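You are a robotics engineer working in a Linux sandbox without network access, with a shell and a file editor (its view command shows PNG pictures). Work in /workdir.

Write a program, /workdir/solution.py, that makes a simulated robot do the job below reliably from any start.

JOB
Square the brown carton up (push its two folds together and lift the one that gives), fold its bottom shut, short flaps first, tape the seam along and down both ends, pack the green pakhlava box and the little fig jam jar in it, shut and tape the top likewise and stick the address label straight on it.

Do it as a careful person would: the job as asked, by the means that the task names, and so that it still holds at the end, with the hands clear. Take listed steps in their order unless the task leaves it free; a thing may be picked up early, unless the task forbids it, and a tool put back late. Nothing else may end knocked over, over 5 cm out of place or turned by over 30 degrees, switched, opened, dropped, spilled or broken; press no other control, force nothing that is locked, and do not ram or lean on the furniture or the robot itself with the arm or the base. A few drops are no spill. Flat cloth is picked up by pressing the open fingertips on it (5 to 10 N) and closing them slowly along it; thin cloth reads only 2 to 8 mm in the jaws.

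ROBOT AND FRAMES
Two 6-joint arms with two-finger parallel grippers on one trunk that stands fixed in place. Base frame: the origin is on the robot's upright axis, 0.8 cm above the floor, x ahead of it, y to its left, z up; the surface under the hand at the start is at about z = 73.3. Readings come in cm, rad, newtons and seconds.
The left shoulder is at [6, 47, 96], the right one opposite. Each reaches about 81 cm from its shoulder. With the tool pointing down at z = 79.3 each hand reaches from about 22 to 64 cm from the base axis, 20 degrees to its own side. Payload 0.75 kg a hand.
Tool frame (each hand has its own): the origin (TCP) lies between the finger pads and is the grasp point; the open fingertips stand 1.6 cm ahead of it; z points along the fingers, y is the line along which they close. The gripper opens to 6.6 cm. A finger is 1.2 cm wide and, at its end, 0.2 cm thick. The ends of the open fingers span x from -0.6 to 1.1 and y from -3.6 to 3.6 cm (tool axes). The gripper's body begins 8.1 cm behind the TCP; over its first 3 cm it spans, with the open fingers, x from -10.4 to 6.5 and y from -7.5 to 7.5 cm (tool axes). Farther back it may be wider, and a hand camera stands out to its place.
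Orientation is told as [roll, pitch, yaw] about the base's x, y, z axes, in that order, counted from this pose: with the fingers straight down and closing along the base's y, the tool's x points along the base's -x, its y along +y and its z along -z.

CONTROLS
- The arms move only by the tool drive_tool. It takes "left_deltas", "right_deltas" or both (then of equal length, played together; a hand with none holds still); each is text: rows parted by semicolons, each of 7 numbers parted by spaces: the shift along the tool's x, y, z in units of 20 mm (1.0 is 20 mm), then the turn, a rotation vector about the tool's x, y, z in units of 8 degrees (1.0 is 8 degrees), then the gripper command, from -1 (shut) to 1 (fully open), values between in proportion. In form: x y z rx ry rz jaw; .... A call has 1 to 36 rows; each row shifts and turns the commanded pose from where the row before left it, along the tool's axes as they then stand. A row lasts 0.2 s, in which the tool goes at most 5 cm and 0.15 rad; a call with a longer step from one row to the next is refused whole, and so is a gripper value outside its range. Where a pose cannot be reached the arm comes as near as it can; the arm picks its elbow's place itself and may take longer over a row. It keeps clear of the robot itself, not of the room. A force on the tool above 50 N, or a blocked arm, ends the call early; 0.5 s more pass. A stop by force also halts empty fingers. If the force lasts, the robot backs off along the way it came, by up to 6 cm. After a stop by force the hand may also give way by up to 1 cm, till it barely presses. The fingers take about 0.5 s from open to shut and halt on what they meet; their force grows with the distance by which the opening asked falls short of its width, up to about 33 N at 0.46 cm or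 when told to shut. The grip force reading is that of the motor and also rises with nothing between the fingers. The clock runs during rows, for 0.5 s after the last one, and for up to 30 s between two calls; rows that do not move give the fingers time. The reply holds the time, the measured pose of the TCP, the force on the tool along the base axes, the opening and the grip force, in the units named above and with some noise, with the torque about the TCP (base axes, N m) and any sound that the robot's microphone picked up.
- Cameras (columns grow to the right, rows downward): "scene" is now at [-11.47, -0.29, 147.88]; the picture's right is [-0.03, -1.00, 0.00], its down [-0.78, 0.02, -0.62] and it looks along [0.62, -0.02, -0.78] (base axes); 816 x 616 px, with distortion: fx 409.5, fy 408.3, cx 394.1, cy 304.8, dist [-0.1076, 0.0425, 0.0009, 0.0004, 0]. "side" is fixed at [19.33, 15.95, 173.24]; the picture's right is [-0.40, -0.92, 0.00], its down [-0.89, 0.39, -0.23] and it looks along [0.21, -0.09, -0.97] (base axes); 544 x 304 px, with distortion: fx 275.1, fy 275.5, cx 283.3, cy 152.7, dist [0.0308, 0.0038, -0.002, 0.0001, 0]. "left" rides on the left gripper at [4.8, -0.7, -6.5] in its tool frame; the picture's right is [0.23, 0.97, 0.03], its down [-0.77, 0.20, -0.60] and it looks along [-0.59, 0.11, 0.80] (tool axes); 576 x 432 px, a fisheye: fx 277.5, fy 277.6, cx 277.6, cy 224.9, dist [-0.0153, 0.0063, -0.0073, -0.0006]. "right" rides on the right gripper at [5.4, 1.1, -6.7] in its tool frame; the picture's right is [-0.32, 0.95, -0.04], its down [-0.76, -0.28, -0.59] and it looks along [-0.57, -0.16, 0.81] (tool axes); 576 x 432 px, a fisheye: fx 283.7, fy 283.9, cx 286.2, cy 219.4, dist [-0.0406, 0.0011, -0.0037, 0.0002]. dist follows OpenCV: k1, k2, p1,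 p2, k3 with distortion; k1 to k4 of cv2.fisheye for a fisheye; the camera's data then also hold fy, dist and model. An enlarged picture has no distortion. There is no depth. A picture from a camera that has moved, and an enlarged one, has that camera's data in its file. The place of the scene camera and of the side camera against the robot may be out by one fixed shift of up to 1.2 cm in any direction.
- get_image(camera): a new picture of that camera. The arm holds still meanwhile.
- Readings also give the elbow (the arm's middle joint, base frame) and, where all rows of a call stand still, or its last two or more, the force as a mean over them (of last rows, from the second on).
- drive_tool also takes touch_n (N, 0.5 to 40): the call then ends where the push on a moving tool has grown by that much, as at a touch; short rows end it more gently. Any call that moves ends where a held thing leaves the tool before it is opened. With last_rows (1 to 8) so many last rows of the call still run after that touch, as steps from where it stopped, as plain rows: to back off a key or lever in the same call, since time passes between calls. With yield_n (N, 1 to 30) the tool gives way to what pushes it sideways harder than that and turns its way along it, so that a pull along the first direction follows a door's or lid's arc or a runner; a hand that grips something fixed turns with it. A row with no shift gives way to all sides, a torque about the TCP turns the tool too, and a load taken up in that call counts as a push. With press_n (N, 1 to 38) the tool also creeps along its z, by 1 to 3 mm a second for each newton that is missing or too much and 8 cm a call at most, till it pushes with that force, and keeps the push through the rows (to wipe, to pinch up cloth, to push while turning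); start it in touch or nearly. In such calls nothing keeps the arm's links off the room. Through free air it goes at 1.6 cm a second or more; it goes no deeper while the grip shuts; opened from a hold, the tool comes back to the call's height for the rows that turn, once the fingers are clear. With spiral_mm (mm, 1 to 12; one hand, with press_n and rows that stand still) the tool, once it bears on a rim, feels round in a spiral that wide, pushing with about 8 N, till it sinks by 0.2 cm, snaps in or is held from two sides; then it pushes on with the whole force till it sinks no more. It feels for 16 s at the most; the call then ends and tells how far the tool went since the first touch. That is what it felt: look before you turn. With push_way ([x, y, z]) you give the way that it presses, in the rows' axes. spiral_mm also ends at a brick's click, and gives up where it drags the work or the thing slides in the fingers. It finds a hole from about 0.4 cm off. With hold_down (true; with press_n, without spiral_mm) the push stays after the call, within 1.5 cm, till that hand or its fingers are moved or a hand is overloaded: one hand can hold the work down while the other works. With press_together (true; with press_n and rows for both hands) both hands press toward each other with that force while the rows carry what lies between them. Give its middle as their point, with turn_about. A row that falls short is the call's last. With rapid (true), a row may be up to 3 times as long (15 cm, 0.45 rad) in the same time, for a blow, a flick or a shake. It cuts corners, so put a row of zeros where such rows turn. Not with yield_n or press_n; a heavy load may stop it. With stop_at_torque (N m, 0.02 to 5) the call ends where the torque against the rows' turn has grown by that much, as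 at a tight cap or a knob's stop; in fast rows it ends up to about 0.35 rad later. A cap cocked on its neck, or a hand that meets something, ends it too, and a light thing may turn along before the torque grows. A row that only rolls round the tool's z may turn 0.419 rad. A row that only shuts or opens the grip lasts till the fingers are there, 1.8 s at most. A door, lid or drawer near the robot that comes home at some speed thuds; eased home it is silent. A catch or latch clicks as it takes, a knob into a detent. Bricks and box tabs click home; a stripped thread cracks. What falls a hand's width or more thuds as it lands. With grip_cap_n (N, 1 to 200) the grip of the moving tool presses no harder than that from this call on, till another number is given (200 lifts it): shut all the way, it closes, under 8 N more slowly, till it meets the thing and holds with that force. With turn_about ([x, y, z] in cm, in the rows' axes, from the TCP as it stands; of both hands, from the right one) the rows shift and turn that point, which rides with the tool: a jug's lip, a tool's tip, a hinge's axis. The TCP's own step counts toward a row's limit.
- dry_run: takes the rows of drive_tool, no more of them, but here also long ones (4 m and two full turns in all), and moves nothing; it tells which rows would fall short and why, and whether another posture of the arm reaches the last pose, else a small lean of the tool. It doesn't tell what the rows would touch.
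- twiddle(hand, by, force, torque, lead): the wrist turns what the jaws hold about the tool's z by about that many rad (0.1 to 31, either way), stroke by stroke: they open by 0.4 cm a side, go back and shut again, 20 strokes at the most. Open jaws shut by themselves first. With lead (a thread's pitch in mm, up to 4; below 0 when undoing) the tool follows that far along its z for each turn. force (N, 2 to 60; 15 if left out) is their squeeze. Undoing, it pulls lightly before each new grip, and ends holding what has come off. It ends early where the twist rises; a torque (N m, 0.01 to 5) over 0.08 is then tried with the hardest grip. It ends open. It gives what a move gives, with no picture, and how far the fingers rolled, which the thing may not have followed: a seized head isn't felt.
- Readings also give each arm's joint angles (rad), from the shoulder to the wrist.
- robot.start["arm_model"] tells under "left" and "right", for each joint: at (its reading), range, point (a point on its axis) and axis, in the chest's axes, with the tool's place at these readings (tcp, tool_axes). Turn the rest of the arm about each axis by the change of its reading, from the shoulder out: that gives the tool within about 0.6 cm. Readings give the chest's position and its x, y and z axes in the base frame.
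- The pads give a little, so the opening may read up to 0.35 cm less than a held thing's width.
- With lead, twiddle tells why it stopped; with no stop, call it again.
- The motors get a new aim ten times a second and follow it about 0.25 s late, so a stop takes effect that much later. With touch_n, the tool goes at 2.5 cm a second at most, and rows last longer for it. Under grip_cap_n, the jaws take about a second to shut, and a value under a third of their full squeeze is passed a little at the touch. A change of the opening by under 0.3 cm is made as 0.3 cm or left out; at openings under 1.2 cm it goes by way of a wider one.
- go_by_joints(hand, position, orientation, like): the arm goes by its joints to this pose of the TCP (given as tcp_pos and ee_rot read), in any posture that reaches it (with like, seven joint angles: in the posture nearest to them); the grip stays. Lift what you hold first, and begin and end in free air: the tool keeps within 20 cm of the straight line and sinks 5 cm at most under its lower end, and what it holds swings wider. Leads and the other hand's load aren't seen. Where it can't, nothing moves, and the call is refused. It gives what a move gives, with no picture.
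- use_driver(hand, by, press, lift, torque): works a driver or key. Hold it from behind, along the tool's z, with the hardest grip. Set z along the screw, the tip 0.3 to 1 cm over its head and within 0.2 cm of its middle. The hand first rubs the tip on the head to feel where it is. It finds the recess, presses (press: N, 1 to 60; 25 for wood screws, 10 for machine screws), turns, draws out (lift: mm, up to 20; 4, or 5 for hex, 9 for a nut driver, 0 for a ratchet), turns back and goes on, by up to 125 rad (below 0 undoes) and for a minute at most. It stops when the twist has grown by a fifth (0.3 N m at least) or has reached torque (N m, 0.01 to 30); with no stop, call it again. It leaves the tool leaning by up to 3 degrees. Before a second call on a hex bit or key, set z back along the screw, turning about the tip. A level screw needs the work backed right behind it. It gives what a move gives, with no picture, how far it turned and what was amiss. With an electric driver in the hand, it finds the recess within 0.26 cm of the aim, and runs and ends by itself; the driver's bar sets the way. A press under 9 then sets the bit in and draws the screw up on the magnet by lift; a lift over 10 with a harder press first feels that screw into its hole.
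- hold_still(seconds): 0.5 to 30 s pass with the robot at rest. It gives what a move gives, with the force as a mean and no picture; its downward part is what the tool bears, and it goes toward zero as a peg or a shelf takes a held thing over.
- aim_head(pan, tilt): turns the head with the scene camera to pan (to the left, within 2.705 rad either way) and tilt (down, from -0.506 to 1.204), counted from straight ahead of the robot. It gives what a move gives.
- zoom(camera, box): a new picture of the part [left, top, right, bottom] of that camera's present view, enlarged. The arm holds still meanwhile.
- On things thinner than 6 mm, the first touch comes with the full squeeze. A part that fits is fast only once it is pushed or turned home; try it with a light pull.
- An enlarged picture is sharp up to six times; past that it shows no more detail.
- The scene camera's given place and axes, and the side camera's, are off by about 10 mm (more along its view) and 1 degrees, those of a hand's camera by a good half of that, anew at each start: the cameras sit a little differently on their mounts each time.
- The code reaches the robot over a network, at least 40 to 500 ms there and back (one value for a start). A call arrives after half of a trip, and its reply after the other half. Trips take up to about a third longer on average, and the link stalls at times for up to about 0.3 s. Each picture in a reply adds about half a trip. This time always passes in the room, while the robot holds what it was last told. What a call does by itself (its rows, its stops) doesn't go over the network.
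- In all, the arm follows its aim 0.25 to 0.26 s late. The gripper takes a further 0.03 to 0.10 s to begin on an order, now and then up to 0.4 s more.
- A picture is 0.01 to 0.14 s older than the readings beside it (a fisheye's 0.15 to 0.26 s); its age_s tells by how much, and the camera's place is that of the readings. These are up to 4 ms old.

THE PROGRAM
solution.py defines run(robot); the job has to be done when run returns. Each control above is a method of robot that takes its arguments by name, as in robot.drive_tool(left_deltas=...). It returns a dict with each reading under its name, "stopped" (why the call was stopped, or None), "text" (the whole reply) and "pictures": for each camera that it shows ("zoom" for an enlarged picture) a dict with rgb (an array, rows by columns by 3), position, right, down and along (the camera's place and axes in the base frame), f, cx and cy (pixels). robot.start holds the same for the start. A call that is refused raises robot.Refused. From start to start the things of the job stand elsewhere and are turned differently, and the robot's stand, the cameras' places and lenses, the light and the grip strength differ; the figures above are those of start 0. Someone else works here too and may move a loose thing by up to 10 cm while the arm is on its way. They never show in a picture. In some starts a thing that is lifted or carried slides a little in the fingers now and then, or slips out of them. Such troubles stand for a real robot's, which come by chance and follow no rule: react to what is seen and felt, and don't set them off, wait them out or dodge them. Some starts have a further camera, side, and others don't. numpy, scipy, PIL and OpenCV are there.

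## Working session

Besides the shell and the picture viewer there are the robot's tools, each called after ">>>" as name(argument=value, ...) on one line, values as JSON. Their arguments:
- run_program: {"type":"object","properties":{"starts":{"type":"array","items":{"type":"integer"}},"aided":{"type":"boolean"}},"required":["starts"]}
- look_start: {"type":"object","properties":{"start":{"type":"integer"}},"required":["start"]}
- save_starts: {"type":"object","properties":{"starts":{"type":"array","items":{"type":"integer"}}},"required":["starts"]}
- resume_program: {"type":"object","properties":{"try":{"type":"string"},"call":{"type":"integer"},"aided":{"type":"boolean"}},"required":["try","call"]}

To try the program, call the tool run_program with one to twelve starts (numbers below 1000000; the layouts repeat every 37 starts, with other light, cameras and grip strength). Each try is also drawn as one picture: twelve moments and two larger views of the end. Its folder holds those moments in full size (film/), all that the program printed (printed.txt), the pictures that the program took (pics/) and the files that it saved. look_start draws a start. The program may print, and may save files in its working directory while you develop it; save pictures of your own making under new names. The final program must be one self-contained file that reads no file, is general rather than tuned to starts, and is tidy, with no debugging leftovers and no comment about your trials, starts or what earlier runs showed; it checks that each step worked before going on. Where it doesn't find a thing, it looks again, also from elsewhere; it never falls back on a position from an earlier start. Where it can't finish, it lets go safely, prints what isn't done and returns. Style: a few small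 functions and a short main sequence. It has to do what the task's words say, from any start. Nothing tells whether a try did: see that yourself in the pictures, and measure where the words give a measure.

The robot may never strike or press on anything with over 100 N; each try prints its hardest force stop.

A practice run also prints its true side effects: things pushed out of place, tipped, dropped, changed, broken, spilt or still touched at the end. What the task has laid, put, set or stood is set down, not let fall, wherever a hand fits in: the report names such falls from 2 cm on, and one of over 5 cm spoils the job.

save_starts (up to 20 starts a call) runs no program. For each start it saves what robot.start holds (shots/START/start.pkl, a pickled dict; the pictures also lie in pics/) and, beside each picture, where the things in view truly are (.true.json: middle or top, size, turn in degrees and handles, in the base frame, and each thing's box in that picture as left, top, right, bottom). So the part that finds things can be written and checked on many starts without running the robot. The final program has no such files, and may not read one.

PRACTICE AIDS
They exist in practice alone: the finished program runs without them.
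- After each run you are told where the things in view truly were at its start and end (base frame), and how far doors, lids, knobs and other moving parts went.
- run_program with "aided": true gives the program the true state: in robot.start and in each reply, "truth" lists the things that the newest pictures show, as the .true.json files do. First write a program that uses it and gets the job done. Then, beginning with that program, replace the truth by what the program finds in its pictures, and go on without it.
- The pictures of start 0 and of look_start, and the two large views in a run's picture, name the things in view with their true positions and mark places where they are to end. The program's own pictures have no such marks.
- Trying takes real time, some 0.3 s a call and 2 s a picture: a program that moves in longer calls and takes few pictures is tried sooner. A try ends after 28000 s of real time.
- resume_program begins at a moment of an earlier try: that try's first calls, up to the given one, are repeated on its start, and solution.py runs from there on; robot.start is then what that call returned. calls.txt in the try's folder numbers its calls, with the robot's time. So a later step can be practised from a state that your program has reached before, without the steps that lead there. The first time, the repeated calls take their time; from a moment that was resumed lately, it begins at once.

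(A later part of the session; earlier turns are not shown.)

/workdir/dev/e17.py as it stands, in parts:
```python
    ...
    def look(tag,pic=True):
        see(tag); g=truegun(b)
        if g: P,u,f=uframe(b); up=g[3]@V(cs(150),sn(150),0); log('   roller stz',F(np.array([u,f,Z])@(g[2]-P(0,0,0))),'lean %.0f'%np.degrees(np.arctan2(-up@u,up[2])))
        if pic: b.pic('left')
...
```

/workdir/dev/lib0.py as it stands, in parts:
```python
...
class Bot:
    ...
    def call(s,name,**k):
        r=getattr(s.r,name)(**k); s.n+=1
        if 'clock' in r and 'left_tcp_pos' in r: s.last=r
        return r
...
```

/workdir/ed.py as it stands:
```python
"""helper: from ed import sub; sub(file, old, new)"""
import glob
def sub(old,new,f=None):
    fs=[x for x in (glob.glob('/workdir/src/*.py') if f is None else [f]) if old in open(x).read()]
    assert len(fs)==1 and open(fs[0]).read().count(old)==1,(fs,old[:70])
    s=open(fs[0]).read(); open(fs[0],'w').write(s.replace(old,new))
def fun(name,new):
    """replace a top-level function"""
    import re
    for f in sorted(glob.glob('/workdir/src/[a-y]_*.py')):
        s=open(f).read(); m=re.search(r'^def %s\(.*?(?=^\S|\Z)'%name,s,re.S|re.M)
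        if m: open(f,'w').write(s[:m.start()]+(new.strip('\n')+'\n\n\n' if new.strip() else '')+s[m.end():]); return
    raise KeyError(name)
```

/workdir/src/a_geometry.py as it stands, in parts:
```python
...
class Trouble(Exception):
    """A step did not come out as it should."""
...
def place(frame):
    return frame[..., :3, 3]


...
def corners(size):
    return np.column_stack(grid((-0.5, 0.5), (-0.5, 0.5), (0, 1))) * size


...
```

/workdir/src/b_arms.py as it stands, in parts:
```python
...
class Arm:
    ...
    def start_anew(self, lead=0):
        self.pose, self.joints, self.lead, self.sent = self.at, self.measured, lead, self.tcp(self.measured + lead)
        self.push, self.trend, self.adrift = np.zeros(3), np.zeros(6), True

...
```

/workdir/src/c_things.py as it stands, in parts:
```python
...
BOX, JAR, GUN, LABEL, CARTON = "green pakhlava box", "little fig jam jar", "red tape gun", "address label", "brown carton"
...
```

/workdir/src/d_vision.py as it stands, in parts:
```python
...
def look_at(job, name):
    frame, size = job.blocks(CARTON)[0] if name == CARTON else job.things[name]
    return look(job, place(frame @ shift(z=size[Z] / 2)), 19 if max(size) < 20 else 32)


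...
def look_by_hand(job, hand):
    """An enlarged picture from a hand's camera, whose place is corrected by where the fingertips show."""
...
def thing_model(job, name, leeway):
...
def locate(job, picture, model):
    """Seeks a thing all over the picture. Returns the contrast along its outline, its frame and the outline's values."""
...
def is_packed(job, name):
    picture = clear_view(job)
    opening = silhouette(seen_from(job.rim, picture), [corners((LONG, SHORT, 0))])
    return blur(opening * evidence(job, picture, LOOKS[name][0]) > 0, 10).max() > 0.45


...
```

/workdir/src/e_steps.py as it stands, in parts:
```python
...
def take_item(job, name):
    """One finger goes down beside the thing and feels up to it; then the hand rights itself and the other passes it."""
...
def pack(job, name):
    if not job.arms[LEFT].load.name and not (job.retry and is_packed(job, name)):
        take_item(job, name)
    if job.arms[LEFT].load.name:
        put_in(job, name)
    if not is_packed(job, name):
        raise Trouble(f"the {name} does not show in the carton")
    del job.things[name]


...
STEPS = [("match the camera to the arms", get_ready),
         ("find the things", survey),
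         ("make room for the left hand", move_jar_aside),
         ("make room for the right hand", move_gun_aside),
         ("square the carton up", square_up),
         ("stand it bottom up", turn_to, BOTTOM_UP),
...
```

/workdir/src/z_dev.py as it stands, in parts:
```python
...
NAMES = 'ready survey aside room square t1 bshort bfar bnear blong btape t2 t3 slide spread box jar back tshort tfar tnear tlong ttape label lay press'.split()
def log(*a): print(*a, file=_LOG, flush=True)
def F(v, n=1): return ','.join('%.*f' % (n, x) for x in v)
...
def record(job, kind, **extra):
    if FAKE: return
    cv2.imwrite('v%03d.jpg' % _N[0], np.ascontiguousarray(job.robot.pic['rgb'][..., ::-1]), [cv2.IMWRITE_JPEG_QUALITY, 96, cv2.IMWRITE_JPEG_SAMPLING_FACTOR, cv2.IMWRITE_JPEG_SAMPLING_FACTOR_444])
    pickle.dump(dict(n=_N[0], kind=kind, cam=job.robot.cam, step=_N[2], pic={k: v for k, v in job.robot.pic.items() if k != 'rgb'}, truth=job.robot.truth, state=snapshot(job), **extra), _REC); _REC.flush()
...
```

```bash
cd /workdir && cat dev/x129.py; cat build.py; cat src/z_dev.py; sed -n 1,16p src/e_steps.py; sed -n 146,260p src/e_steps.py
```

```text
_mv = Arms.move
def move(self, hand, poses, *a, **k):
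    import sys
    _mv(self, hand, poses, *a, **k)
    if sys._getframe(1).f_code.co_name in ('drag_gun_nearer', 'hoist_gun_back', 'grip_gun', 'tip_gun_back'):
        look(JOB, place(self[RIGHT].at) - (0, 0, 4), 30); record(JOB, 'peek'); t = JOB.robot.truth.get(GUN); log('     gun', _N[0], t and (t['centre'], t['yaw'], t.get('tilt')))
Arms.move = move
def probe(job):
    if not job.retry:
        for a in job.arms.values(): a.start_anew(); a.jaw = a.opening
        job.gun_places = job.gun_places or [job.things[GUN].frame]
        raise Trouble('resumed')
    if job.retry == 1: job.work_spot = find(job, CARTON)
    tape_seam(job)
STEPS[NAMES.index(FROM)] = ('', probe)
"""build.py [final] | [fake] [until=STEP] [from=RUN:STEP]"""
import sys,glob,pickle
a=dict((x.split('=')+[''])[:2] for x in sys.argv[1:])
src=''.join(open(f).read() for f in sorted(glob.glob('/workdir/src/[a-y]_*.py')))
if 'final' not in a:
    res,frm,n=None,None,0
    if 'from' in a:
        run,frm=a['from'].split(':'); d=glob.glob(f'/workdir/runs/{run}*')[0]; n,s=pickle.load(open(f'{d}/at_{frm}.pkl','rb'))
        if 'rec' in a:
            f=open(f'{d}/rec.pkl','rb')
            while n<int(a['rec']): r=pickle.load(f); n,s=r['n'],r['state']
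        res=pickle.dumps(s); print('resume',d.split('/')[-1],'call',n)
    src+=f"\nFAKE={'fake' in a}; UNTIL={a.get('until')!r}; FROM={frm!r}; CALL0={n}; OPT={a!r}\nRESUME={res!r}\n"+open('/workdir/src/z_dev.py').read()+(open('/workdir/'+a['x']).read() if 'x' in a else '')
open('/tmp/fake_solution.py' if 'fake' in a else '/workdir/solution.py','w').write(src)


# ======================= DEV HOOK =======================
import pickle, traceback, time
np.set_printoptions(precision=1, suppress=True, linewidth=200)
_LOG = open('log.txt', 'w'); _REC = open('rec.pkl', 'wb'); _N = [CALL0, 0.0, '']
NAMES = 'ready survey aside room square t1 bshort bfar bnear blong btape t2 t3 slide spread box jar back tshort tfar tnear tlong ttape label lay press'.split()
def log(*a): print(*a, file=_LOG, flush=True)
def F(v, n=1): return ','.join('%.*f' % (n, x) for x in v)
def FF(T): return F(place(T)) + '/%.0f' % yaw_of(T)
class Spy:
    def __init__(s, r): s.r = r; s.start = r.start; s.Refused = r.Refused; s.truth = {}
    def __getattr__(s, name):
        def f(**k):
            r = getattr(s.r, name)(**k); _N[0] += 1; _N[1] = r.get('clock', _N[1]); s.last = r
            if r.get('pictures') and name == 'zoom': s.truth = {t['name']: t for t in r.get('truth', [])}; s.pic = r['pictures']['zoom']; s.cam = k['camera']
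            return r
        return f
_call = Arms.call
def call(self, control, **k):
    try: _call(self, control, **k)
    finally:
        r = self.robot.last
        who = [f for f in traceback.extract_stack() if f.name not in ('call', 'spy', 'play', 'glide', 'move', 'run', '<lambda>', 'wait', 'attempt', 'sweep')][-1]
        hs = [h for h in HANDS if h + '_deltas' in k or k.get('hand') == h]
        extra = [l for l in r['text'].split('\n') if not l.startswith(('clock', 'left_', 'right_', 'left joints', 'right joints', 'chest', 'head', 'stops so'))]
        log('  .', _N[0], '%s:%d' % (who.name, who.lineno), *['%s e=%s r%.0f F=%s w%.1f' % (h[0], F(place(self[h].at - self[h].pose)), norm(difference(self[h].at, self[h].pose)[3:]), F(r.get(h + '_ft_force', []), 0), self[h].opening) for h in hs], *([] if FAKE else extra))
        a = self[RIGHT]
        if who.name == 'roll': log('    roller', F(place(inv(JOB.rim) @ a.at @ a.nose)), 'q', F(a.measured, 0))
        if who.name == 'open_to': log('    chord', '%.2f' % norm(place(a.at @ shift(y=-a.opening / 2) - self[LEFT].at @ shift(-0.5))))
        if _N[2] in OPT.get('trace', '').split(','):
            look_at(JOB, CARTON); record(JOB, 'trace')
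            if CARTON in JOB.robot.truth: log('     ', _N[0], FF(inv(JOB.carton) @ true_carton(JOB)), true_text(JOB))
Arms.call = call
def true_carton(job):
    T = job.robot.truth; c = T.get(CARTON)
    if not c: return None
    st = job.stance; yaw = c['yaw'] if st == 1 else wrap(c['yaw'] + 70, 180) - 70
    th = [t['now'] for n, t in T.items() if n.endswith(('left wall', 'right wall'))] + [180 - t['now'] for n, t in T.items() if n.endswith('back wall')] + [88]
    return spot(*c['centre'][:2], job.table, yaw) @ shift(7.5 * cos(th[0]), {2: 7.7, 4: -7.7}.get(st, 0))
def true_text(job):
    T = job.robot.truth; c = T.get(CARTON)
    if not c: return ''
    dz = c['centre'][2] - job.table - [.2, .2, 12.7, 15.6, 5.3][job.stance]; dt = c.get('tilt', 0) - [0, 0, 90, 180, 90][job.stance]
    return ('dz%.1f tilt %s ' % (dz, dt) if abs(dz) > .55 or abs(dt) > 1 else '') + ' '.join(sorted(''.join(w[0] for w in n.split()[2:4])[::-1] + '=%d' % t['now'] for n, t in T.items() if abs(t.get('now', 0)) > 2.5 and 'back wall' not in n))
def record(job, kind, **extra):
    if FAKE: return
    cv2.imwrite('v%03d.jpg' % _N[0], np.ascontiguousarray(job.robot.pic['rgb'][..., ::-1]), [cv2.IMWRITE_JPEG_QUALITY, 96, cv2.IMWRITE_JPEG_SAMPLING_FACTOR, cv2.IMWRITE_JPEG_SAMPLING_FACTOR_444])
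    pickle.dump(dict(n=_N[0], kind=kind, cam=job.robot.cam, step=_N[2], pic={k: v for k, v in job.robot.pic.items() if k != 'rgb'}, truth=job.robot.truth, state=snapshot(job), **extra), _REC); _REC.flush()
def plain(v):
    if isinstance(v, Block): return ('B', v.frame, v.size)
    if isinstance(v, Load): return ('L', [plain(x) for x in v])
    if isinstance(v, dict): return {k: plain(x) for k, x in v.items() if k != 'rgb'}
    if isinstance(v, list): return [plain(x) for x in v]
    return v
def rich(v):
    if isinstance(v, tuple) and len(v) == 2 and isinstance(v[0], str): return Load(*rich(v[1]))
    if isinstance(v, tuple) and len(v) == 3 and isinstance(v[0], str): return Block(*v[1:])
    if isinstance(v, dict): return {k: rich(x) for k, x in v.items()}
    if isinstance(v, list): return [rich(x) for x in v]
    return v
def snapshot(job): return plain(dict(job={k: v for k, v in vars(job).items() if k not in ('robot', 'arms')}, arms={h: vars(a) for h, a in job.arms.items()}))
def wrapped(name, after):
    inner = globals()[name]
    def f(*a):
        out = inner(*a)
        try: after(out, *a)
        except Exception as e: log('hook error', name, repr(e))
        return out
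    globals()[name] = f
def _located(out, job, picture, model):
    q, f, v = out; record(job, model.name, frame=picture.frame, grey=picture.grey, result=out); t = job.robot.truth.get(model.name)
    T = None if not t else true_carton(job) if model.name == CARTON else spot(*t['centre'], t['yaw'])
    log(' ', _N[0], 'SEE', model.name.split()[-1], job.robot.cam[0], 'q%.2f' % q, FF(f), 'd', FF(inv(model.frame) @ f), 'v', F(v[:1] if model.name == CARTON else v * 100, 0), *(['err', F(place(f - T)[:2]) + '/%.1f' % wrap(yaw_of(f) - yaw_of(T), 180), true_text(job) if model.name == CARTON else ''] if t else []))
wrapped('locate', _located)
def _gun(out, job, *_):
    a = job.arms[RIGHT]; record(job, 'held ' + GUN); t = job.robot.truth.get(GUN); log('  gun: grip', F(place(a.load.grip)), 'dip %.0f' % atan(-a.load.grip[2, 2], a.load.grip[0, 2]), 'true', t and F(carried(inv(a.at @ inv(a.load.grip)), [t['centre']])[0] - (0, 0, 2.9)))
wrapped('find_gun_in_hand', _gun)
def _tape(out, picture, xs, zs):
    c = [np.log(np.median(colours_at(picture, xs, y + np.linspace(-0.8, 0.8, 9), zs), 0) + 4) for y in (-4.8, 0, 4.8)]; d = c[1] - (c[0] + c[2]) / 2
    if np.size(xs) == 1 and zs[1] > -2: record(JOB, 'tape', frame=JOB.rim @ picture.frame)
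    if not out or abs(np.mean(xs)) > 9: log('  TAPE %.0f' % np.mean(xs), '%.2f' % (d @ (2, -1, 0)), F(d * 100, 0), out)
wrapped('shows_tape', _tape)
def _packed(out, job, name): record(job, 'packed ' + name); log('  PACKED', out)
wrapped('is_packed', _packed)
wrapped('feeder_is_bare', lambda out, job: (record(job, 'bare'), log('  BARE', _N[0], out)))
wrapped('calibrate', lambda out, job: log('CAL cam', F(difference(job.mount, np.eye(4)), 2), *[F(a.zeros, 2) for a in job.arms.values()]))
wrapped('choose_spots', lambda out, job: log('  work', FF(job.work_spot), 'pack', FF(job.pack_spot), 'edge', FF(job.edge), 'table %.2f' % job.table, *[F(job.things[n].size) for n in (BOX, JAR)]))
wrapped('roomiest', lambda i, *rooms: log('  rooms', traceback.extract_stack()[-3].name, i, F(np.array(rooms)[:, i])))
wrapped('best_fit', lambda out, signs, shape, spans: spans == [4, 4, 30] and log('  LABEL', F(out), '%.2f' % np.average(signs, weights=shape(*out))))
_back = back_off
def back_off(job):
    import sys
    log('RETRY', sys.exc_info()[1]); _back(job)
if FAKE:
    def find(job, name, leeway=0):
        look_at(job, name)
        if name == CARTON:
            return job.carton
        if _N[2] == 'survey':
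            t = job.robot.truth[name]; job.things[name] = Block(spot(*t['centre'][:2], job.table + 7.5 * (name == LABEL), t['yaw']), np.array(t['size']) * ((.83, .83, 1) if name == JAR else 1))
        return job.things[name].frame
    def find_table(job): look(job, (45, 0, 74), 9); job.table = job.robot.truth[CARTON]['foot_top_z'][0]; job.edge = spot(np.clip(place(true_carton(job))[0] - 13, 21, 31.5), -5, job.table, 0)
    def find_flat_carton(job): look(job, (45, 0, 74), 9); job.carton = spot(*job.robot.truth[CARTON]['centre'][:2], job.table, job.robot.truth[CARTON]['yaw']) @ shift(7.5)
    def find_wall(job): return Block(shift(0, job.robot.truth[GUN]['centre'][1] - 41, 74), (200, 20, 100))
    def see_fingertips(picture, arm, reach): return [(t, project(picture, place(arm.at @ shift(*t)))) for t in np.array([(0, 3, 0), (0, -3, 0)])]
    def touch_down(job, hand, pose, height): job.arms.move(hand, pose)
    def find_gun_in_hand(job, *_): job.arms[RIGHT].load = job.arms[RIGHT].load._replace(grip=aim(-2.9, -1.75, 1, 0, 41, 180))
    def confirm_flaps(job, which, angle): job.upper_flaps[which] = angle
    def find_fallen_gun(job): return ON_PLATE, None
    def roller_beside_seam(job): return 0
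    def is_packed(job, name): job.park(); return True
    def is_spread(job): job.park(); return True
    find_stance = check_label = shows_tape = feeder_is_bare = lambda *a: True
def run(robot):
    global JOB
    spy = Spy(robot)
    if RESUME: spy.start = spy.hold_still(seconds=0.5)
    JOB = job = Job(spy); first = 0
    if RESUME:
        s = rich(pickle.loads(RESUME)); vars(job).update(s['job']); first = NAMES.index(FROM)
        if 'gun_home' in s['job'] and job.gun_home: job.gun_places = [job.gun_home.frame]
        job.lens['rgb'] = np.zeros((616, 816, 3), np.uint8)
        for h in HANDS: vars(job.arms[h]).update(s['arms'][h]); job.arms[h].read(spy.start)
    try:
        for name, (_, *step) in list(zip(NAMES, STEPS, strict=True))[first:]:
            _N[2] = name; log('STEP', name, _N[0], 't=%.0f' % _N[1]); pickle.dump((_N[0], snapshot(job)), open('at_%s.pkl' % name, 'wb'))
            if name == UNTIL: break
            attempt(job, *step)
        log('DONE', _N[0], 't=%.0f' % _N[1])
    except Exception as e:
        log('FAILED', _N[2], repr(e), [(f.name, f.lineno) for f in traceback.extract_tb(e.__traceback__)[1:]])
        if isinstance(e, Trouble): give_up(job)
    if not FAKE and job.carton is not None:
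        look_at(job, CARTON); record(job, 'end')
# ------------------------------------------------------------------ where the hands go, in the things' own frames
# k is 1 for the left hand or the far side and -1 for the right hand or the near side.

DOWN = np.array([0, 0, -1])
AJAR = 3.5
ASLANT = 36  # the most that the flat carton may lie turned from crosswise when it is opened
POISED = 95  # the lean of the end walls at which a push from above just holds them against their spring
SHOWN_POSES = [(20, 11, 106, 120, 5, 20), (18, 7, 112, 95, 45, 10), (25, 5, 107, 40, 0, 70), (31, 8, 93, 20, 0, 25),
               (41, 14, 89, 90, 30, 15), (39, 7, 89, 100, 50, 45), (32, 6, 89, 105, 55, 20), (27, 11, 91, 145, 65, 25)]
GUN_GRIP = aim(-3.2, -1.8, 1, 0, 75, 180)
TO_GUN = GUN_GRIP @ shift(z=[-9, 0])
LABEL_SEAT, LABEL_PINCH = spot(0, 2.4, CARD, -90), spot(-2.2, -4.4, 0, 60)  # the pinch's x points to the far corner
LABEL_LAYING = LABEL_SEAT @ LABEL_PINCH @ shift([4, 2.5, 0.8, 0], 0, [9, 4.5, 1.8, 0.4]) @ spin(Y, [-18, -14, -6, 0]) @ inv(LABEL_PINCH)
SEATS = {BOX: shift(-3.5, 0, 2 * CARD), JAR: shift(7, 0, 2 * CARD)}


def choose_spots(job):
    """Finds where the carton can stand so that both hands manage every step, and where to pack it."""
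    x, y, yaw, nearer = grid(np.arange(34, 47, 1.5), np.arange(-24, -3, 2), np.arange(-68, -49, 3), np.arange(0, 15, 2))
    spots, items = spot(x, y, job.table, yaw), job.blocks(BOX, JAR, LABEL)
    packs = spots @ shift(-nearer)
    rooms = [from_edge(job, spots) - 7, from_edge(job, packs) - 3]
    for stance in (BOTTOM_UP, TOP_UP):
        rims = spots @ shift(z=MIDDLE_HEIGHT[stance] + WALL / 2)
        rooms += [room(LEFT, rims, [BESIDE_SEAM, shift(z=4) @ at_long_flap(1, 10), at_short_flap(1, 110)]),
                  room(RIGHT, rims, [shift(z=1) @ at_short_flap(-1, -20), at_long_flap(-1, 20)]) + 1,
                  room(RIGHT, rims, gun_at(TAPE_ROUND[2:]) @ GUN_GRIP) - 3, room(RIGHT, rims, gun_at(TAPE_DOWN[0]) @ GUN_GRIP, [PLATFORM]) - 0.7]
    rooms += [tumbling_room(LEFT, spots, items), tumbling_room(RIGHT, spots, []),
              tumbling_room(RIGHT, spots, job.blocks(GUN)) + 3, clearance(footprint(spots, END, SIDE), job.blocks(GUN)),
              clearance(footprint(packs, END, SIDE), [PLATFORM, *items]), 7 - nearer / 3,
              room(LEFT, packs, [SEATS[name] @ item_grip(name, job.things[name].size) for name in (BOX, JAR)])]
    best = roomiest(*rooms)
    job.work_spot, job.pack_spot = spots[best], packs[best]


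# ------------------------------------------------------------------ the steps


def rise(job, height, *hands, back=0):
    job.arms.glide({hand: Way(shift(z=height) @ job.arms[hand].at @ shift(z=-back)) for hand in hands or HANDS}, speed=10)


def close_in(job, name, ways_for):
    """Takes the hands to the start of their ways at a thing, following it if it has been moved meanwhile."""
    frame = find(job, name)
    for _ in range(4):
        ways = ways_for(frame)
        job.travel(ways)
        before, reached, frame = frame, [arm.joints for arm in job.arms.values()], find(job, name)
        change = difference(frame, before)
        if norm(change[:3]) < 1.2 and norm(change[3:]) < 6:
            if not np.allclose(reached, [arm.joints for arm in job.arms.values()]):
                job.travel(ways)
            return {hand: way._replace(poses=frame @ inv(before) @ way.poses) for hand, way in ways.items()}
    raise Trouble(f"the {name} does not stay in its place")


def calibrate(job):
    """Finds from pictures of the fingertips how the camera truly sits and what the joints' readings are out by."""
    def unpack(errors):
        camera, *zeros = np.split(errors * np.array([1.5] * 6 + [1, 0.15, 0.15, 2.5, 2.5, 2.5] * 2), 3)
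        return moved(np.eye(4), camera), dict(zip(HANDS, zeros))

    def misses(errors):
        mount, zeros = unpack(errors)
        pixels = np.ravel([project(picture._replace(frame=picture.frame @ mount), place(links(hand, joints + zeros[hand])[2] @ shift(*tip))) - pixel
                           for picture, hand, joints, tip, pixel in sightings])
        return np.concatenate([pixels / (16 + pixels ** 2) ** 0.25, errors])

    sightings = []
    for x, y, z, bearing, dip, roll in SHOWN_POSES:
        job.travel(pair(shift(0, 4 * (job.retry % 3) - 10), lambda k: aim(x, k * y, z, -k * bearing, dip, k * roll), WIDE_OPEN))
        for hand, arm in job.arms.items():
            picture = look(job, place(arm.at), 14)
            sightings += [(picture, hand, arm.measured, *seen) for seen in see_fingertips(picture, arm, 170)]
    fit = least_squares(misses, np.zeros(18))
    if (abs(fit.fun[:-18]) < 2).sum() < 32:
        raise Trouble("the fingertips were not seen well enough")
    job.mount, zeros = unpack(fit.x)
    for hand, arm in job.arms.items():
        arm.zeros = zeros[hand]


def get_ready(job):
    job.arms.call("aim_head", pan=-0.1, tilt=0.9)
    job.lens = job.robot.get_image(camera="scene")["pictures"]["scene"]
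    job.limits = [Block(shift(), (300, 300, job.table + 10)), Block(shift(90), (62, 300, 115))]
    job.park()
    calibrate(job)


def touch_down(job, hand, pose, height):
    """Lowers a hand from that height over the pose until the table bears it."""
    arm, forces = job.arms[hand], []
    for height in np.arange(height, -4, -0.3):
        job.arms.move(hand, shift(z=height) @ pose, speed=4)
        forces.append(arm.force[Z])
        if forces[-1] > forces[0] + 7:
            return
    raise Trouble("the table is not to be felt")


def feel_table(job):
    """Touches it beside the flat carton, at the left fold if the left hand has room there."""
    edge, along = grid(range(0, 360, 90), (-10, 0, 10))
    edges = job.carton @ spin(Z, edge) @ shift(-np.where(edge % 180, BRIM, FOLD), along)
    pose, blocks = at_fold(1, -2, 0.45), [PLATFORM, *job.blocks(*job.things)]
    beside = edges[roomiest(room(LEFT, edges, pose, blocks), -abs(lacking_turn(edges)) / 25 - abs(along) / 10)] @ pose
    job.travel({LEFT: Way(above(beside, 8), 0)})
    touch_down(job, LEFT, beside, 2)
    job.table += place(job.arms[LEFT].at - beside)[Z]
    rise(job, 8, LEFT)


def survey(job):
    """Finds the table and the things on it, and plans where to work."""
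    job.park()
    find_table(job)
    find_flat_carton(job)
    for name, y, yaw in ((BOX, 25, 0), (JAR, 25, 0), (LABEL, 25, -90), (GUN, -45, 0)):  # where to begin looking
        job.things[name] = Block(spot(45, y, job.table, yaw), np.array(SIZES[name]))
        find(job, name, 0.12)
    behind = shift(*place(job.carton)) @ shift(23, 12)
    job.limits = [find_wall(job), Block(behind @ spin(Y, 35) @ shift(15), (30, 56, 34))]  # the leaflet leans there
    feel_table(job)
    job.park()
    for name in (CARTON, *SIZES):
        find(job, name, 0.08)
    choose_spots(job)
```

```bash
cd /workdir && cat src/b_arms.py
```

```text
# ------------------------------------------------------------------ moving the arms

Way = namedtuple("Way", "poses jaw push", defaults=(None, 0))  # jaw: opening; push: force in base axes
Load = namedtuple("Load", "name thing grip mass balls nose", defaults=[np.eye(4)])  # grip, nose: in the thing's frame
NO_LOAD = Load(None, None, np.eye(4), 0, np.empty((0, 4)))
ROW_TIME, ROWS_PER_CALL, WIDE_OPEN = 0.2, 36, 6.6


class Arm:
    """One arm: what it was last told, and how to tell it more."""

    def __init__(self, hand, reply):
        self.hand, self.load = hand, NO_LOAD
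        self.zeros = np.zeros(6)  # what the joints' readings are out by
        self.read(reply)
        self.jaw = self.opening
        self.start_anew()

    def read(self, reply):
        self.measured = np.degrees(np.delete(reply[f"{self.hand}_joint angles"], 2)) * JOINT_SIGNS[self.hand] + self.zeros
        self.at = links(self.hand, self.measured)[2]
        self.opening, self.force = reply[f"{self.hand}_gripper_width"], reply[f"{self.hand}_ft_force"]

    @property
    def nose(self):
        """Where the hand, or what it holds, meets the work; in the hand's frame."""
        return inv(self.load.grip) @ self.load.nose

    @property
    def lost_load(self):
        return self.load.mass and self.opening < 1

    def tcp(self, joints):
        """The pose that the robot reads at these joint angles."""
        return links(self.hand, joints - self.zeros)[2] @ TIPS_TO_TCP

    def start_anew(self, lead=0):
        self.pose, self.joints, self.lead, self.sent = self.at, self.measured, lead, self.tcp(self.measured + lead)
        self.push, self.trend, self.adrift = np.zeros(3), np.zeros(6), True

    def balls(self, joints, jaw):
        _, wrist, tips = links(self.hand, joints)
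        forearm = np.array([(0, 0, -depth, 4) for depth in range(5, 31, 5)])
        return np.concatenate([balls_at(tips, hand_balls(jaw)), balls_at(wrist, forearm),
                               balls_at(tips @ inv(self.load.grip), self.load.balls)], -2)

    def follow(self, pose, before):
        """Joint angles within a stride of those before. Where these can't give the pose, the hand leans about its nose."""
        lowest = LOWEST + np.array([0, 0, 20, 0, 0, 0]) * self.load.mass  # a loaded arm should not stretch
        weights, joints = np.array([1, 1, 1, 0.07, 0.07, 0.07]), np.clip(before, lowest, HIGHEST)
        bounds = np.clip([joints - STRIDE, joints + STRIDE], lowest, HIGHEST)
        for _ in range(3):
            now, slopes = jacobian(self.hand, joints, self.nose)
            terms = np.vstack([slopes * weights[:, None], 0.003 * np.eye(6)])
            wanted = np.concatenate([difference(pose @ self.nose, now) * weights, 0.003 * (before - joints)])
            joints = joints + lsq_linear(terms, wanted, bounds - joints, "bvls").x
        return joints

    def row(self, joints, jaw, push):
        """The row that leads to these joint angles, allowing for sag, friction and the wanted push."""
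        self.trend, before = np.clip(self.trend + (joints - self.joints) / 0.17, -1, 1), self.joints + self.lead
        self.joints, self.jaw, self.push = joints, jaw, push
        self.pose, slopes = links(self.hand, joints)[2], jacobian(self.hand, joints, self.nose)[1]
        weight = weight_torques(self.hand, joints, self.load.mass)
        lead = weight * SAG + self.trend * (FRICTION + abs(weight) * LOAD_FRICTION)
        lead += np.degrees(push @ slopes[:3]) / 100 / STIFFNESS
        self.lead = lead + past_straight_wrist(before - self.zeros, joints + lead - self.zeros)
        step = difference(inv(self.sent) @ self.tcp(joints + self.lead), np.eye(4))
        step = np.round(step / max(1, norm(step[:3]) / 4.9, norm(step[3:]) / 8.5), 3)
        self.sent = self.sent @ moved(np.eye(4), step)
        return " ".join(f"{value:.6f}" for value in (*step[:3] / 2, *step[3:] / 8, np.clip(2 * jaw / WIDE_OPEN - 1, -1, 1)))

    def posture_for(self, poses):
        """Joint angles for the first of the poses from which the others are followed best."""
        between = [moved(a, part * difference(b, a)) for a, b in zip(poses, poses[1:]) for part in np.arange(0, 1, 0.2)]
        both, room = postures(self.hand, np.array([*between, poses[-1]]))
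        turning = abs(np.diff(both, axis=1)).sum((1, 2)) + abs(both[:, 0] - self.joints).sum(1) / 2
        joints = both[np.argmin(turning + abs(both[:, 0, [3, 5]]).sum(1) - 400 * np.minimum(room, 0).mean(1)), 0]
        for _ in range(3):
            joints = self.follow(poses[0], joints)
        return joints

    def route(self, goal, jaw, blocks, other):
        """A path of joint angles to the goal, straight or by one waypoint, clear of blocks and the other arm."""
        spread = np.linspace(0, 1, 300)[:, None] ** 0.5 * [25, 25, 25, 50, 40, 50]
        vias = (self.joints + goal) / 2 + np.random.default_rng(0).normal(size=spread.shape) * spread
        best = None
        for batch in np.split(np.clip(vias, LOWEST, HIGHEST), [1, 60, 120, 180, 240]):
            paths = np.concatenate([np.linspace(self.joints, batch, 16)[:-1], np.linspace(batch, goal, 16)])
            balls = self.balls(paths, jaw)
            gaps = np.minimum(clearance(balls, blocks), gap_between(balls, other))
            gone, left = (norm(balls - balls[end], axis=-1).max(-1) for end in (0, -1))
            wanted = np.minimum(3, np.minimum(gaps[0] + gone / 8, gaps[-1] + left / 8) - 0.5)
            lack = np.maximum(wanted - gaps, 0).max(0)
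            costs = 300 * lack + norm(np.diff(balls, axis=0), axis=-1).max(-1).sum(0)
            pick = costs.argmin()
            if best is None or costs[pick] < best[0]:
                best = costs[pick], lack[pick], paths[:, pick]
            if best[1] < 0.1:
                break
        if best[1] > 2:
            raise Trouble(f"the {self.hand} arm finds no free way")
        return best[2]

    def paced(self, path):
        """The path at one set of joint angles for each row."""
        poses = links(self.hand, path)[2]
        steps = difference(poses[1:], poses[:-1])
        rows = np.max([abs(np.diff(path, axis=0)).max(1) / STRIDE, norm(steps[:, :3], axis=1) / 4,
                       norm(steps[:, 3:], axis=1) / 7.5], 0) * (1.4 if self.load.name else 1)
        clock = np.cumsum([0, *rows])
        ticks = np.linspace(0, clock[-1], int(clock[-1]) + 2)[1:]
        return np.column_stack([np.interp(ticks, clock, joint) for joint in path.T])


def gap_between(balls, others):
    a, b = balls[..., :, None, :], others[..., None, :, :]
    return (norm(a[..., :3] - b[..., :3], axis=-1) - a[..., 3] - b[..., 3]).min((-1, -2))


def padded(values, length):
    return [values[min(i, len(values) - 1)] for i in range(length)]


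class Arms(dict):
    """Both arms, by hand."""

    def __init__(self, robot):
        super().__init__({hand: Arm(hand, robot.start) for hand in HANDS})
        self.robot, self.snaps = robot, 0  # snaps: how often that sound was heard

    def call(self, control, **arguments):
        try:
            reply = getattr(self.robot, control)(**arguments)
        except self.robot.Refused:
            for arm in self.values():
                arm.start_anew(arm.lead)
            raise
        self.snaps += "snap" in reply["text"]
        halted = reply["stopped"] or "out of reach" in reply["text"]
        for arm in self.values():
            arm.read(reply)
            if halted:
                arm.start_anew(0 if reply["stopped"] else arm.lead)
        if halted:
            raise Trouble(reply["stopped"]) if reply["stopped"] else OutOfReach("a pose was out of reach")
        if any(arm.lost_load for arm in self.values()):
            raise Trouble("something slipped out of the fingers")

    def play(self, tracks, **options):
        length = max(map(len, tracks.values()))
        for first in range(0, length, ROWS_PER_CALL):
            rows = {f"{hand}_deltas": ";".join(self[hand].row(*state) for state in padded(track, length)[first:][:ROWS_PER_CALL])
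                    for hand, track in tracks.items()}
            self.call("drive_tool", **rows, **options)

    def spaced(self, ways, speed):
        """For each row along the ways, each hand's pose, opening and push."""
        stops = {}
        for hand, way in ways.items():
            arm, poses = self[hand], np.reshape(way.poses, (-1, 4, 4))
            jaws = np.broadcast_to(arm.jaw if way.jaw is None else way.jaw, len(poses))
            stops[hand] = [(arm.pose, arm.jaw, arm.push), *zip(poses, jaws, np.broadcast_to(way.push, (len(poses), 3)))]
        length = max(map(len, stops.values()))
        for i in range(length - 1):
            legs = {hand: padded(stops[hand], length)[i:i + 2] for hand in ways}
            steps = {hand: difference(end[0], begin[0]) for hand, (begin, end) in legs.items()}
            seconds = max(max(norm(step[:3]) / speed, norm(step[3:]) / min(5 * speed, 34)) for step in steps.values())
            for part in np.linspace(0, 1, int(seconds / ROW_TIME) + 2)[1:]:
                yield {hand: (moved(begin[0], part * steps[hand]), *(a + part * (b - a) for a, b in zip(begin[1:], end[1:])))
                       for hand, (begin, end) in legs.items()}

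    def glide(self, ways, speed=8):
        """Moves the hands in step and in straight lines through the poses of their ways."""
        joints = {hand: self[hand].follow(self[hand].pose, self[hand].measured) for hand in ways}
        tracks = {hand: [] for hand in ways}
        for goals in self.spaced(ways, speed):
            for _ in range(20):
                before = dict(joints)
                for hand, (pose, jaw, push) in goals.items():
                    joints[hand] = self[hand].follow(pose, before[hand])
                    tracks[hand].append((joints[hand], jaw, push))
                if all(abs(joints[hand] - before[hand]).max() < STRIDE - 0.01 for hand in ways):
                    break
            for hand in ways:
                if norm(place((links(hand, joints[hand])[2] - goals[hand][0]) @ self[hand].nose)) > 1:
                    raise OutOfReach(f"the work is out of the {hand} hand's reach")
        self.play(tracks)

    def move(self, hand, poses, jaw=None, push=0, speed=8):
        self.glide({hand: Way(poses, jaw, push)}, speed)

    def insist(self, ways):
        """Goes pose by pose against a resistance, each time aiming farther by what was missing."""
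        leads = {hand: place(self[hand].pose - self[hand].at) for hand in ways}
        for i in range(max(len(way.poses) for way in ways.values())):
            goals = {hand: way.poses[min(i, len(way.poses) - 1)] for hand, way in ways.items()}
            self.glide({hand: Way(shift(*leads[hand]) @ goals[hand]) for hand in ways}, speed=5)
            for hand in ways:
                if place(self[hand].at - self[hand].pose)[Z] > 2.1:
                    raise Trouble(f"something jams under the {hand} hand")
                lead = leads[hand] + place(goals[hand] - self[hand].at)
                leads[hand] = lead / max(1, norm(lead) / 4)

    def travel(self, ways, blocks):
        """Takes the hands through free air to the first poses of their ways."""
        standing = {hand: arm.balls(arm.joints, arm.jaw) for hand, arm in self.items()}
        tracks = {}
        for hand, way in ways.items():
            arm, other = self[hand], RIGHT if hand == LEFT else LEFT
            jaw = arm.jaw if way.jaw is None else way.jaw
            goal = arm.posture_for(np.reshape(way.poses, (-1, 4, 4)))
            path = arm.paced(arm.route(goal, max(jaw, arm.jaw), blocks, standing[other]))
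            tracks[hand] = [(joints, width, np.zeros(3)) for joints, width in zip(path, np.linspace(arm.jaw, jaw, len(path) + 1)[1:])]
            standing[hand] = arm.balls(goal, jaw)
        length = max(map(len, tracks.values()))
        sweeps = [self[hand].balls(np.array([state[0] for state in padded(track, length)]), WIDE_OPEN) for hand, track in tracks.items()]
        together = len(sweeps) == 1 or gap_between(*sweeps).min() > 2
        for group in [tracks] if together else [dict([item]) for item in tracks.items()]:
            self.sweep(group)
        for hand in ways:
            if self[hand].adrift or abs(self[hand].measured - self[hand].joints).max() > 60 or norm(place(self[hand].pose - self[hand].at)) > 1:
                self.settle(self[hand])

    def sweep(self, tracks):
        """Plays tracks through free air. Rows may fail where a wrist is straight; that place is passed by the joints."""
        try:
            self.play(tracks)
        except OutOfReach:
            hand, track = max(tracks.items(), key=lambda item: len(item[1]))
            reached = norm(difference(links(hand, np.array([state[0] for state in track]))[2], self[hand].at), axis=1).argmin()
            tracks = {hand: track[reached + 2:] or track[-1:] for hand, track in tracks.items()}
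            for hand, track in tracks.items():
                self[hand].row(*track[0])
                self.settle(self[hand])
            self.play(tracks)

    def settle(self, arm):
        """In free air: gives the robot the arm's pose and posture outright, for the rows to count from."""
        arm.sent, arm.adrift = arm.tcp(arm.joints), False
        angles = Rotation.from_matrix((arm.sent @ spin(Y, 180))[:3, :3]).as_euler("xyz")
        self.call("go_by_joints", hand=arm.hand, position=place(arm.sent).tolist(), orientation=angles.tolist(),
                  like=np.insert(np.radians(arm.joints) * JOINT_SIGNS[arm.hand], 2, 0).tolist())
        arm.lead = 0
        self.move(arm.hand, arm.pose)

    def grip(self, hand, jaw, force=200):
        """Opens or shuts the fingers and returns the opening that they come to."""
        arm = self[hand]
        self.play({hand: [(arm.joints, jaw, arm.push)] * 3}, grip_cap_n=force)
        return arm.opening

    def wait(self, seconds):
        self.call("hold_still", seconds=seconds)
```

```bash
cd /workdir && cat > /tmp/e.py <<'E'
from ed import *
sub('''def find_flat_carton(job):''', '''def find_box_face(job):
    """Takes note of whether the box lies flat or has rolled onto its side."""
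    def contrast(size):
        return locate(job, picture, model._replace(outline=lambda *_: ([corners(size)], [])))[0]

    picture, model, box = look_at(job, BOX), thing_model(job, BOX, 0), job.things[BOX]
    job.things[BOX] = box._replace(size=max(box.size, box.size[[X, Z, Y]], key=contrast))


def find_flat_carton(job):''')
sub('''is_packed(job, name)):
        take_item(job, name)
''', '''is_packed(job, name)):
        if job.retry and name == BOX:
            find_box_face(job)
        take_item(job, name)
''')
E
PYTHONPATH=. python3 /tmp/e.py; diff -r src src_137; python3 build.py until=aside
```

```text
Traceback (most recent call last):
  File "/tmp/e.py", line 2, in <module>
    sub('''def find_flat_carton(job):''', '''def find_box_face(job):
    ~~~^^^^^^^^^^^^^^^^^^^^^^^^^^^^^^^^^^^^^^^^^^^^^^^^^^^^^^^^^^^^^
        """Takes note of whether the box lies flat or has rolled onto its side."""
        ^^^^^^^^^^^^^^^^^^^^^^^^^^^^^^^^^^^^^^^^^^^^^^^^^^^^^^^^^^^^^^^^^^^^^^^^^^
    ...<6 lines>...
    
    
    def find_flat_carton(job):''')
    ^^^^^^^^^^^^^^^^^^^^^^^^^^^^^^
  File "/workdir/ed.py", line 5, in sub
    assert len(fs)==1 and open(fs[0]).read().count(old)==1,(fs,old[:70])
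           ^^^^^^^^^^^^^^^^^^^^^^^^^^^^^^^^^^^^^^^^^^^^^^^
AssertionError: (['/workdir/src/d_vision.py', '/workdir/src/z_dev.py'], 'def find_flat_carton(job):')
```

>>> run_program(starts=[1005], aided=true)

```text
start 1005: the program ran to its end; ended at 91 s after 64 calls; force stops 0; side effects: none; picture: runs/139_start1005/film.png
truly, at the start (base frame, cm): brown carton middle [49.3, -5.6, 73.4], turned -79.0 degrees; green pakhlava box middle [35.5, 30.1, 74.9], turned 38.0 degrees; brown carton inside top [44.9, -6.4, 81.1], turned -79.0 degrees; little fig jam jar middle [38.2, 18.6, 75.6], turned -108.0 degrees; address label middle [54.5, 25.2, 80.8], turned -97.0 degrees; brown carton left bottom flap middle [40.3, -3.8, 74.1], turned to 0.0 degrees (shut 90.0, open 0.0); brown carton front bottom flap middle [40.6, -7.3, 73.4], turned to 0.0 degrees (shut 90.0, open 0.0); brown carton back bottom flap middle [43.5, -22.0, 74.3], turned to 0.0 degrees (shut 90.0, open 0.0); brown carton left wall middle [48.7, -2.1, 74.1], turned to 2.0 degrees (shut 90.0, open 0.0); brown carton back wall middle [52.2, -20.3, 74.3], turned to 178.0 degrees (shut 90.0, open 0.0); brown carton left top flap middle [57.0, -0.5, 74.1], turned to 0.0 degrees (shut 90.0, open 0.0); brown carton front top flap middle [58.0, -3.9, 73.4], turned to 0.0 degrees (shut 90.0, open 0.0); label feeder middle [57.1, 24.9, 77.0], turned -97.0 degrees; brown carton back top flap middle [60.9, -18.6, 74.3], turned to 0.0 degrees (shut 90.0, open 0.0)
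truly, at the end (base frame, cm): brown carton middle [49.3, -5.6, 73.4], turned -79.0 degrees; green pakhlava box middle [35.5, 30.1, 74.9], turned 38.0 degrees; brown carton inside top [44.9, -6.4, 81.1], turned -79.0 degrees; little fig jam jar middle [38.2, 18.6, 75.6], turned -108.0 degrees; address label middle [54.5, 25.2, 80.8], turned -97.0 degrees; label feeder middle [57.1, 24.9, 77.0], turned -97.0 degrees; brown carton right bottom flap middle [44.5, -25.4, 73.7], turned to -0.0 degrees (shut 90.0, open 0.0); brown carton back bottom flap middle [43.5, -22.0, 74.3], turned to 0.0 degrees (shut 90.0, open 0.0); red tape gun middle [60.3, -45.5, 76.1], turned 17.0 degrees; brown carton right wall middle [52.9, -23.8, 73.7], turned to 2.0 degrees (shut 90.0, open 0.0); brown carton back wall middle [52.2, -20.3, 74.3], turned to 178.0 degrees (shut 90.0, open 0.0); brown carton back top flap middle [60.9, -18.6, 74.3], turned to 0.0 degrees (shut 90.0, open 0.0)
truly, parts that move: brown carton left bottom flap turns from 90 (shut) to 0 (open) degrees: 0 at the start, 0 to 0 on the way, 0 at the end; brown carton front bottom flap turns from 90 (shut) to 0 (open) degrees: 0 at the start, 0 to 0 on the way, 0 at the end; brown carton back bottom flap turns from 90 (shut) to 0 (open) degrees: 0 at the start, 0 to 0 on the way, 0 at the end; brown carton left wall turns from 90 (shut) to 0 (open) degrees: 2 at the start, 2 to 2 on the way, 2 at the end; brown carton back wall turns from 90 (shut) to 0 (open) degrees: 178 at the start, 178 to 178 on the way, 178 at the end; brown carton left top flap turns from 90 (shut) to 0 (open) degrees: 0 at the start, 0 to 0 on the way, 0 at the end; brown carton front top flap turns from 90 (shut) to 0 (open) degrees: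 0 at the start, 0 to 0 on the way, 0 at the end; brown carton back top flap turns from 90 (shut) to 0 (open) degrees: 0 at the start, 0 to 0 on the way, 0 at the end
```

```bash
cd /workdir && cat > /tmp/e.py <<'E'
from ed import *
sub('''def find_flat_carton(job):
    """Seeks''', '''def find_box_face(job):
    """Takes note of whether the box lies flat or has rolled onto its side."""
    def contrast(size):
        return locate(job, picture, model._replace(outline=lambda *_: ([corners(size)], [])))[0]

    picture, model, box = look_at(job, BOX), thing_model(job, BOX, 0), job.things[BOX]
    job.things[BOX] = box._replace(size=max(box.size, box.size[[X, Z, Y]], key=contrast))


def find_flat_carton(job):
    """Seeks''')
sub('''is_packed(job, name)):
        take_item(job, name)
''', '''is_packed(job, name)):
        if job.retry and name == BOX:
            find_box_face(job)
        take_item(job, name)
''')
E
PYTHONPATH=. python3 /tmp/e.py; diff -r src src_137; grep -v '^  \. ' runs/139_start1005/log.txt | cut -c1-170; ls -d runs/1[23]*/at_box.pkl | tail -3; python3 - <<'E'
import pickle,glob
import numpy as np
np.set_printoptions(precision=1,suppress=True)
n,s=pickle.load(open(sorted(glob.glob('/workdir/runs/133*/at_box.pkl'))[-1],'rb'))
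for k in ('stance','angle','flaps'): print(k,s['job'][k])
E
```

```text
diff -r src/d_vision.py src_137/d_vision.py
218,226d217
< def find_box_face(job):
<     """Takes note of whether the box lies flat or has rolled onto its side."""
<     def contrast(size):
<         return locate(job, picture, model._replace(outline=lambda *_: ([corners(size)], [])))[0]
< 
<     picture, model, box = look_at(job, BOX), thing_model(job, BOX, 0), job.things[BOX]
<     job.things[BOX] = box._replace(size=max(box.size, box.size[[X, Z, Y]], key=contrast))
< 
< 
diff -r src/e_steps.py src_137/e_steps.py
739,740d738
<         if job.retry and name == BOX:
<             find_box_face(job)
STEP ready 0 t=0
CAL cam 1.02,0.46,0.80,-0.86,-1.65,-1.28 1.11,-0.11,-0.07,-0.21,3.70,4.03 1.05,-0.12,-0.00,0.16,-0.41,2.73
STEP survey 33 t=43
  36 SEE carton s q0.99 50.3,-12.1,74.0/-79 d 12.1,50.3,74.0/11 v 1 err -0.5,0.9/0.0 dz-0.8 tilt 0 
  36 SEE carton s q0.50 56.7,-15.4,74.0/12 d 56.7,-15.4,74.0/12 v 0 err 6.0,-2.5/-89.3 dz-0.8 tilt 0 
  37 SEE carton s q1.25 50.0,-12.0,74.0/-79 d -0.2,-0.3,0.0/-0 v 1 err -0.7,1.0/-0.2 dz-0.8 tilt 0 
  39 SEE box s q1.78 34.4,30.4,74.0/39 d -10.6,5.4,0.0/39 v 101,93 err -1.1,0.3/0.9 
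  40 SEE jar s q1.80 37.0,18.9,74.0/0 d -8.0,-6.1,0.0/0 v 93,100 err -1.2,0.3/-72.0 
  41 SEE label s q1.72 53.0,25.7,81.5/-96 d -0.7,8.0,7.5/-6 v 100,100 err -1.5,0.5/1.3 
  42 SEE gun s q1.16 59.7,-43.4,74.0/17 d 14.7,1.6,0.0/17 v 100,100 err -0.6,2.1/0.0 
  rooms feel_table 4 4.7,-0.3
  59 SEE carton s q1.69 50.6,-12.1,73.1/-78 d 0.2,0.6,-0.9/1 v 2 err -0.1,0.9/0.6 
  60 SEE box s q1.77 34.9,30.8,73.1/39 d 0.7,-0.0,-0.9/-0 v 101,100 err -0.6,0.7/0.8 
  61 SEE jar s q1.81 37.6,19.1,73.1/0 d 0.6,0.2,-0.9/0 v 101,100 err -0.6,0.5/-72.0 
  62 SEE gun s q1.24 60.5,-44.0,73.1/18 d 0.7,-0.7,-0.9/1 v 100,100 err 0.2,1.5/0.6 
  63 SEE label s q1.62 53.8,26.1,80.6/-96 d -0.4,0.7,-0.9/-0 v 102,100 err -0.7,0.9/0.9 
  rooms choose_spots 2887 5.2,3.6,2.2,3.5,2.8,5.5,3.3,5.6,2.2,0.3,4.1,1.7,4.7,17.3,5.1,2.3,3.6
  work 43.0,-14.0,73.1/-59 pack 35.8,-2.0,73.1/-59 edge 29.5,-5.0,74.0/7 table 73.14 12.2,5.6,3.1 4.2,4.2,5.0
STEP aside 63 t=82
DONE 63 t=82
runs/133_start70/at_box.pkl
runs/133_start71/at_box.pkl
runs/133_start72/at_box.pkl
stance 4
angle 90.0
flaps [[ 90.  90.  90.  90.]
 [  0.   0. -17. -17.]]
```

```bash
cd /workdir && cat > dev/x140.py <<'E'

def peek(job, tag):
    a = job.arms[LEFT]
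    look(job, place(a.at), 12); record(job, 'peek'); t = job.robot.truth.get(BOX)
    log('PEEK', tag, _N[0], 'box', t and (t['centre'], t['yaw'], t.get('tilt'), t['size']), 'w', a.opening, 'F', a.force)
    if BOX in job.things:
        G = inv(job.things[BOX].frame) @ a.at; log('     tips in box', F(place(G), 2), 'y axis', F(G[:3, 1], 2), 'z axis', F(G[:3, 2], 2), 'q', F(a.measured, 0))
    look_by_hand(job, LEFT); record(job, 'peek')
def probe(job):
    if not job.retry:
        job.carton, job.stance, job.angle, job.flaps = job.pack_spot, 4, 90, np.array([[90., 90, 90, 90], [0, 0, -17, -17]])
        for a in job.arms.values(): a.start_anew(); a.jaw = a.opening
        peek(job, 'before grip')
        job.arms.call('drive_tool', left_deltas=';'.join(['0 0 0 0 0 0 -1'] * 3), grip_cap_n=6); job.arms[LEFT].jaw = 0
        peek(job, 'after grip')
        raise Trouble('resumed')
    pack(job, BOX)
FROM = 'box'; CALL0 = 257; _N[0] = 257
STEPS[NAMES.index(FROM)] = ('', probe)
E
python3 build.py from=139_start1005:aside until=back x=dev/x140.py
```

```text
resume 139_start1005 call 63
```

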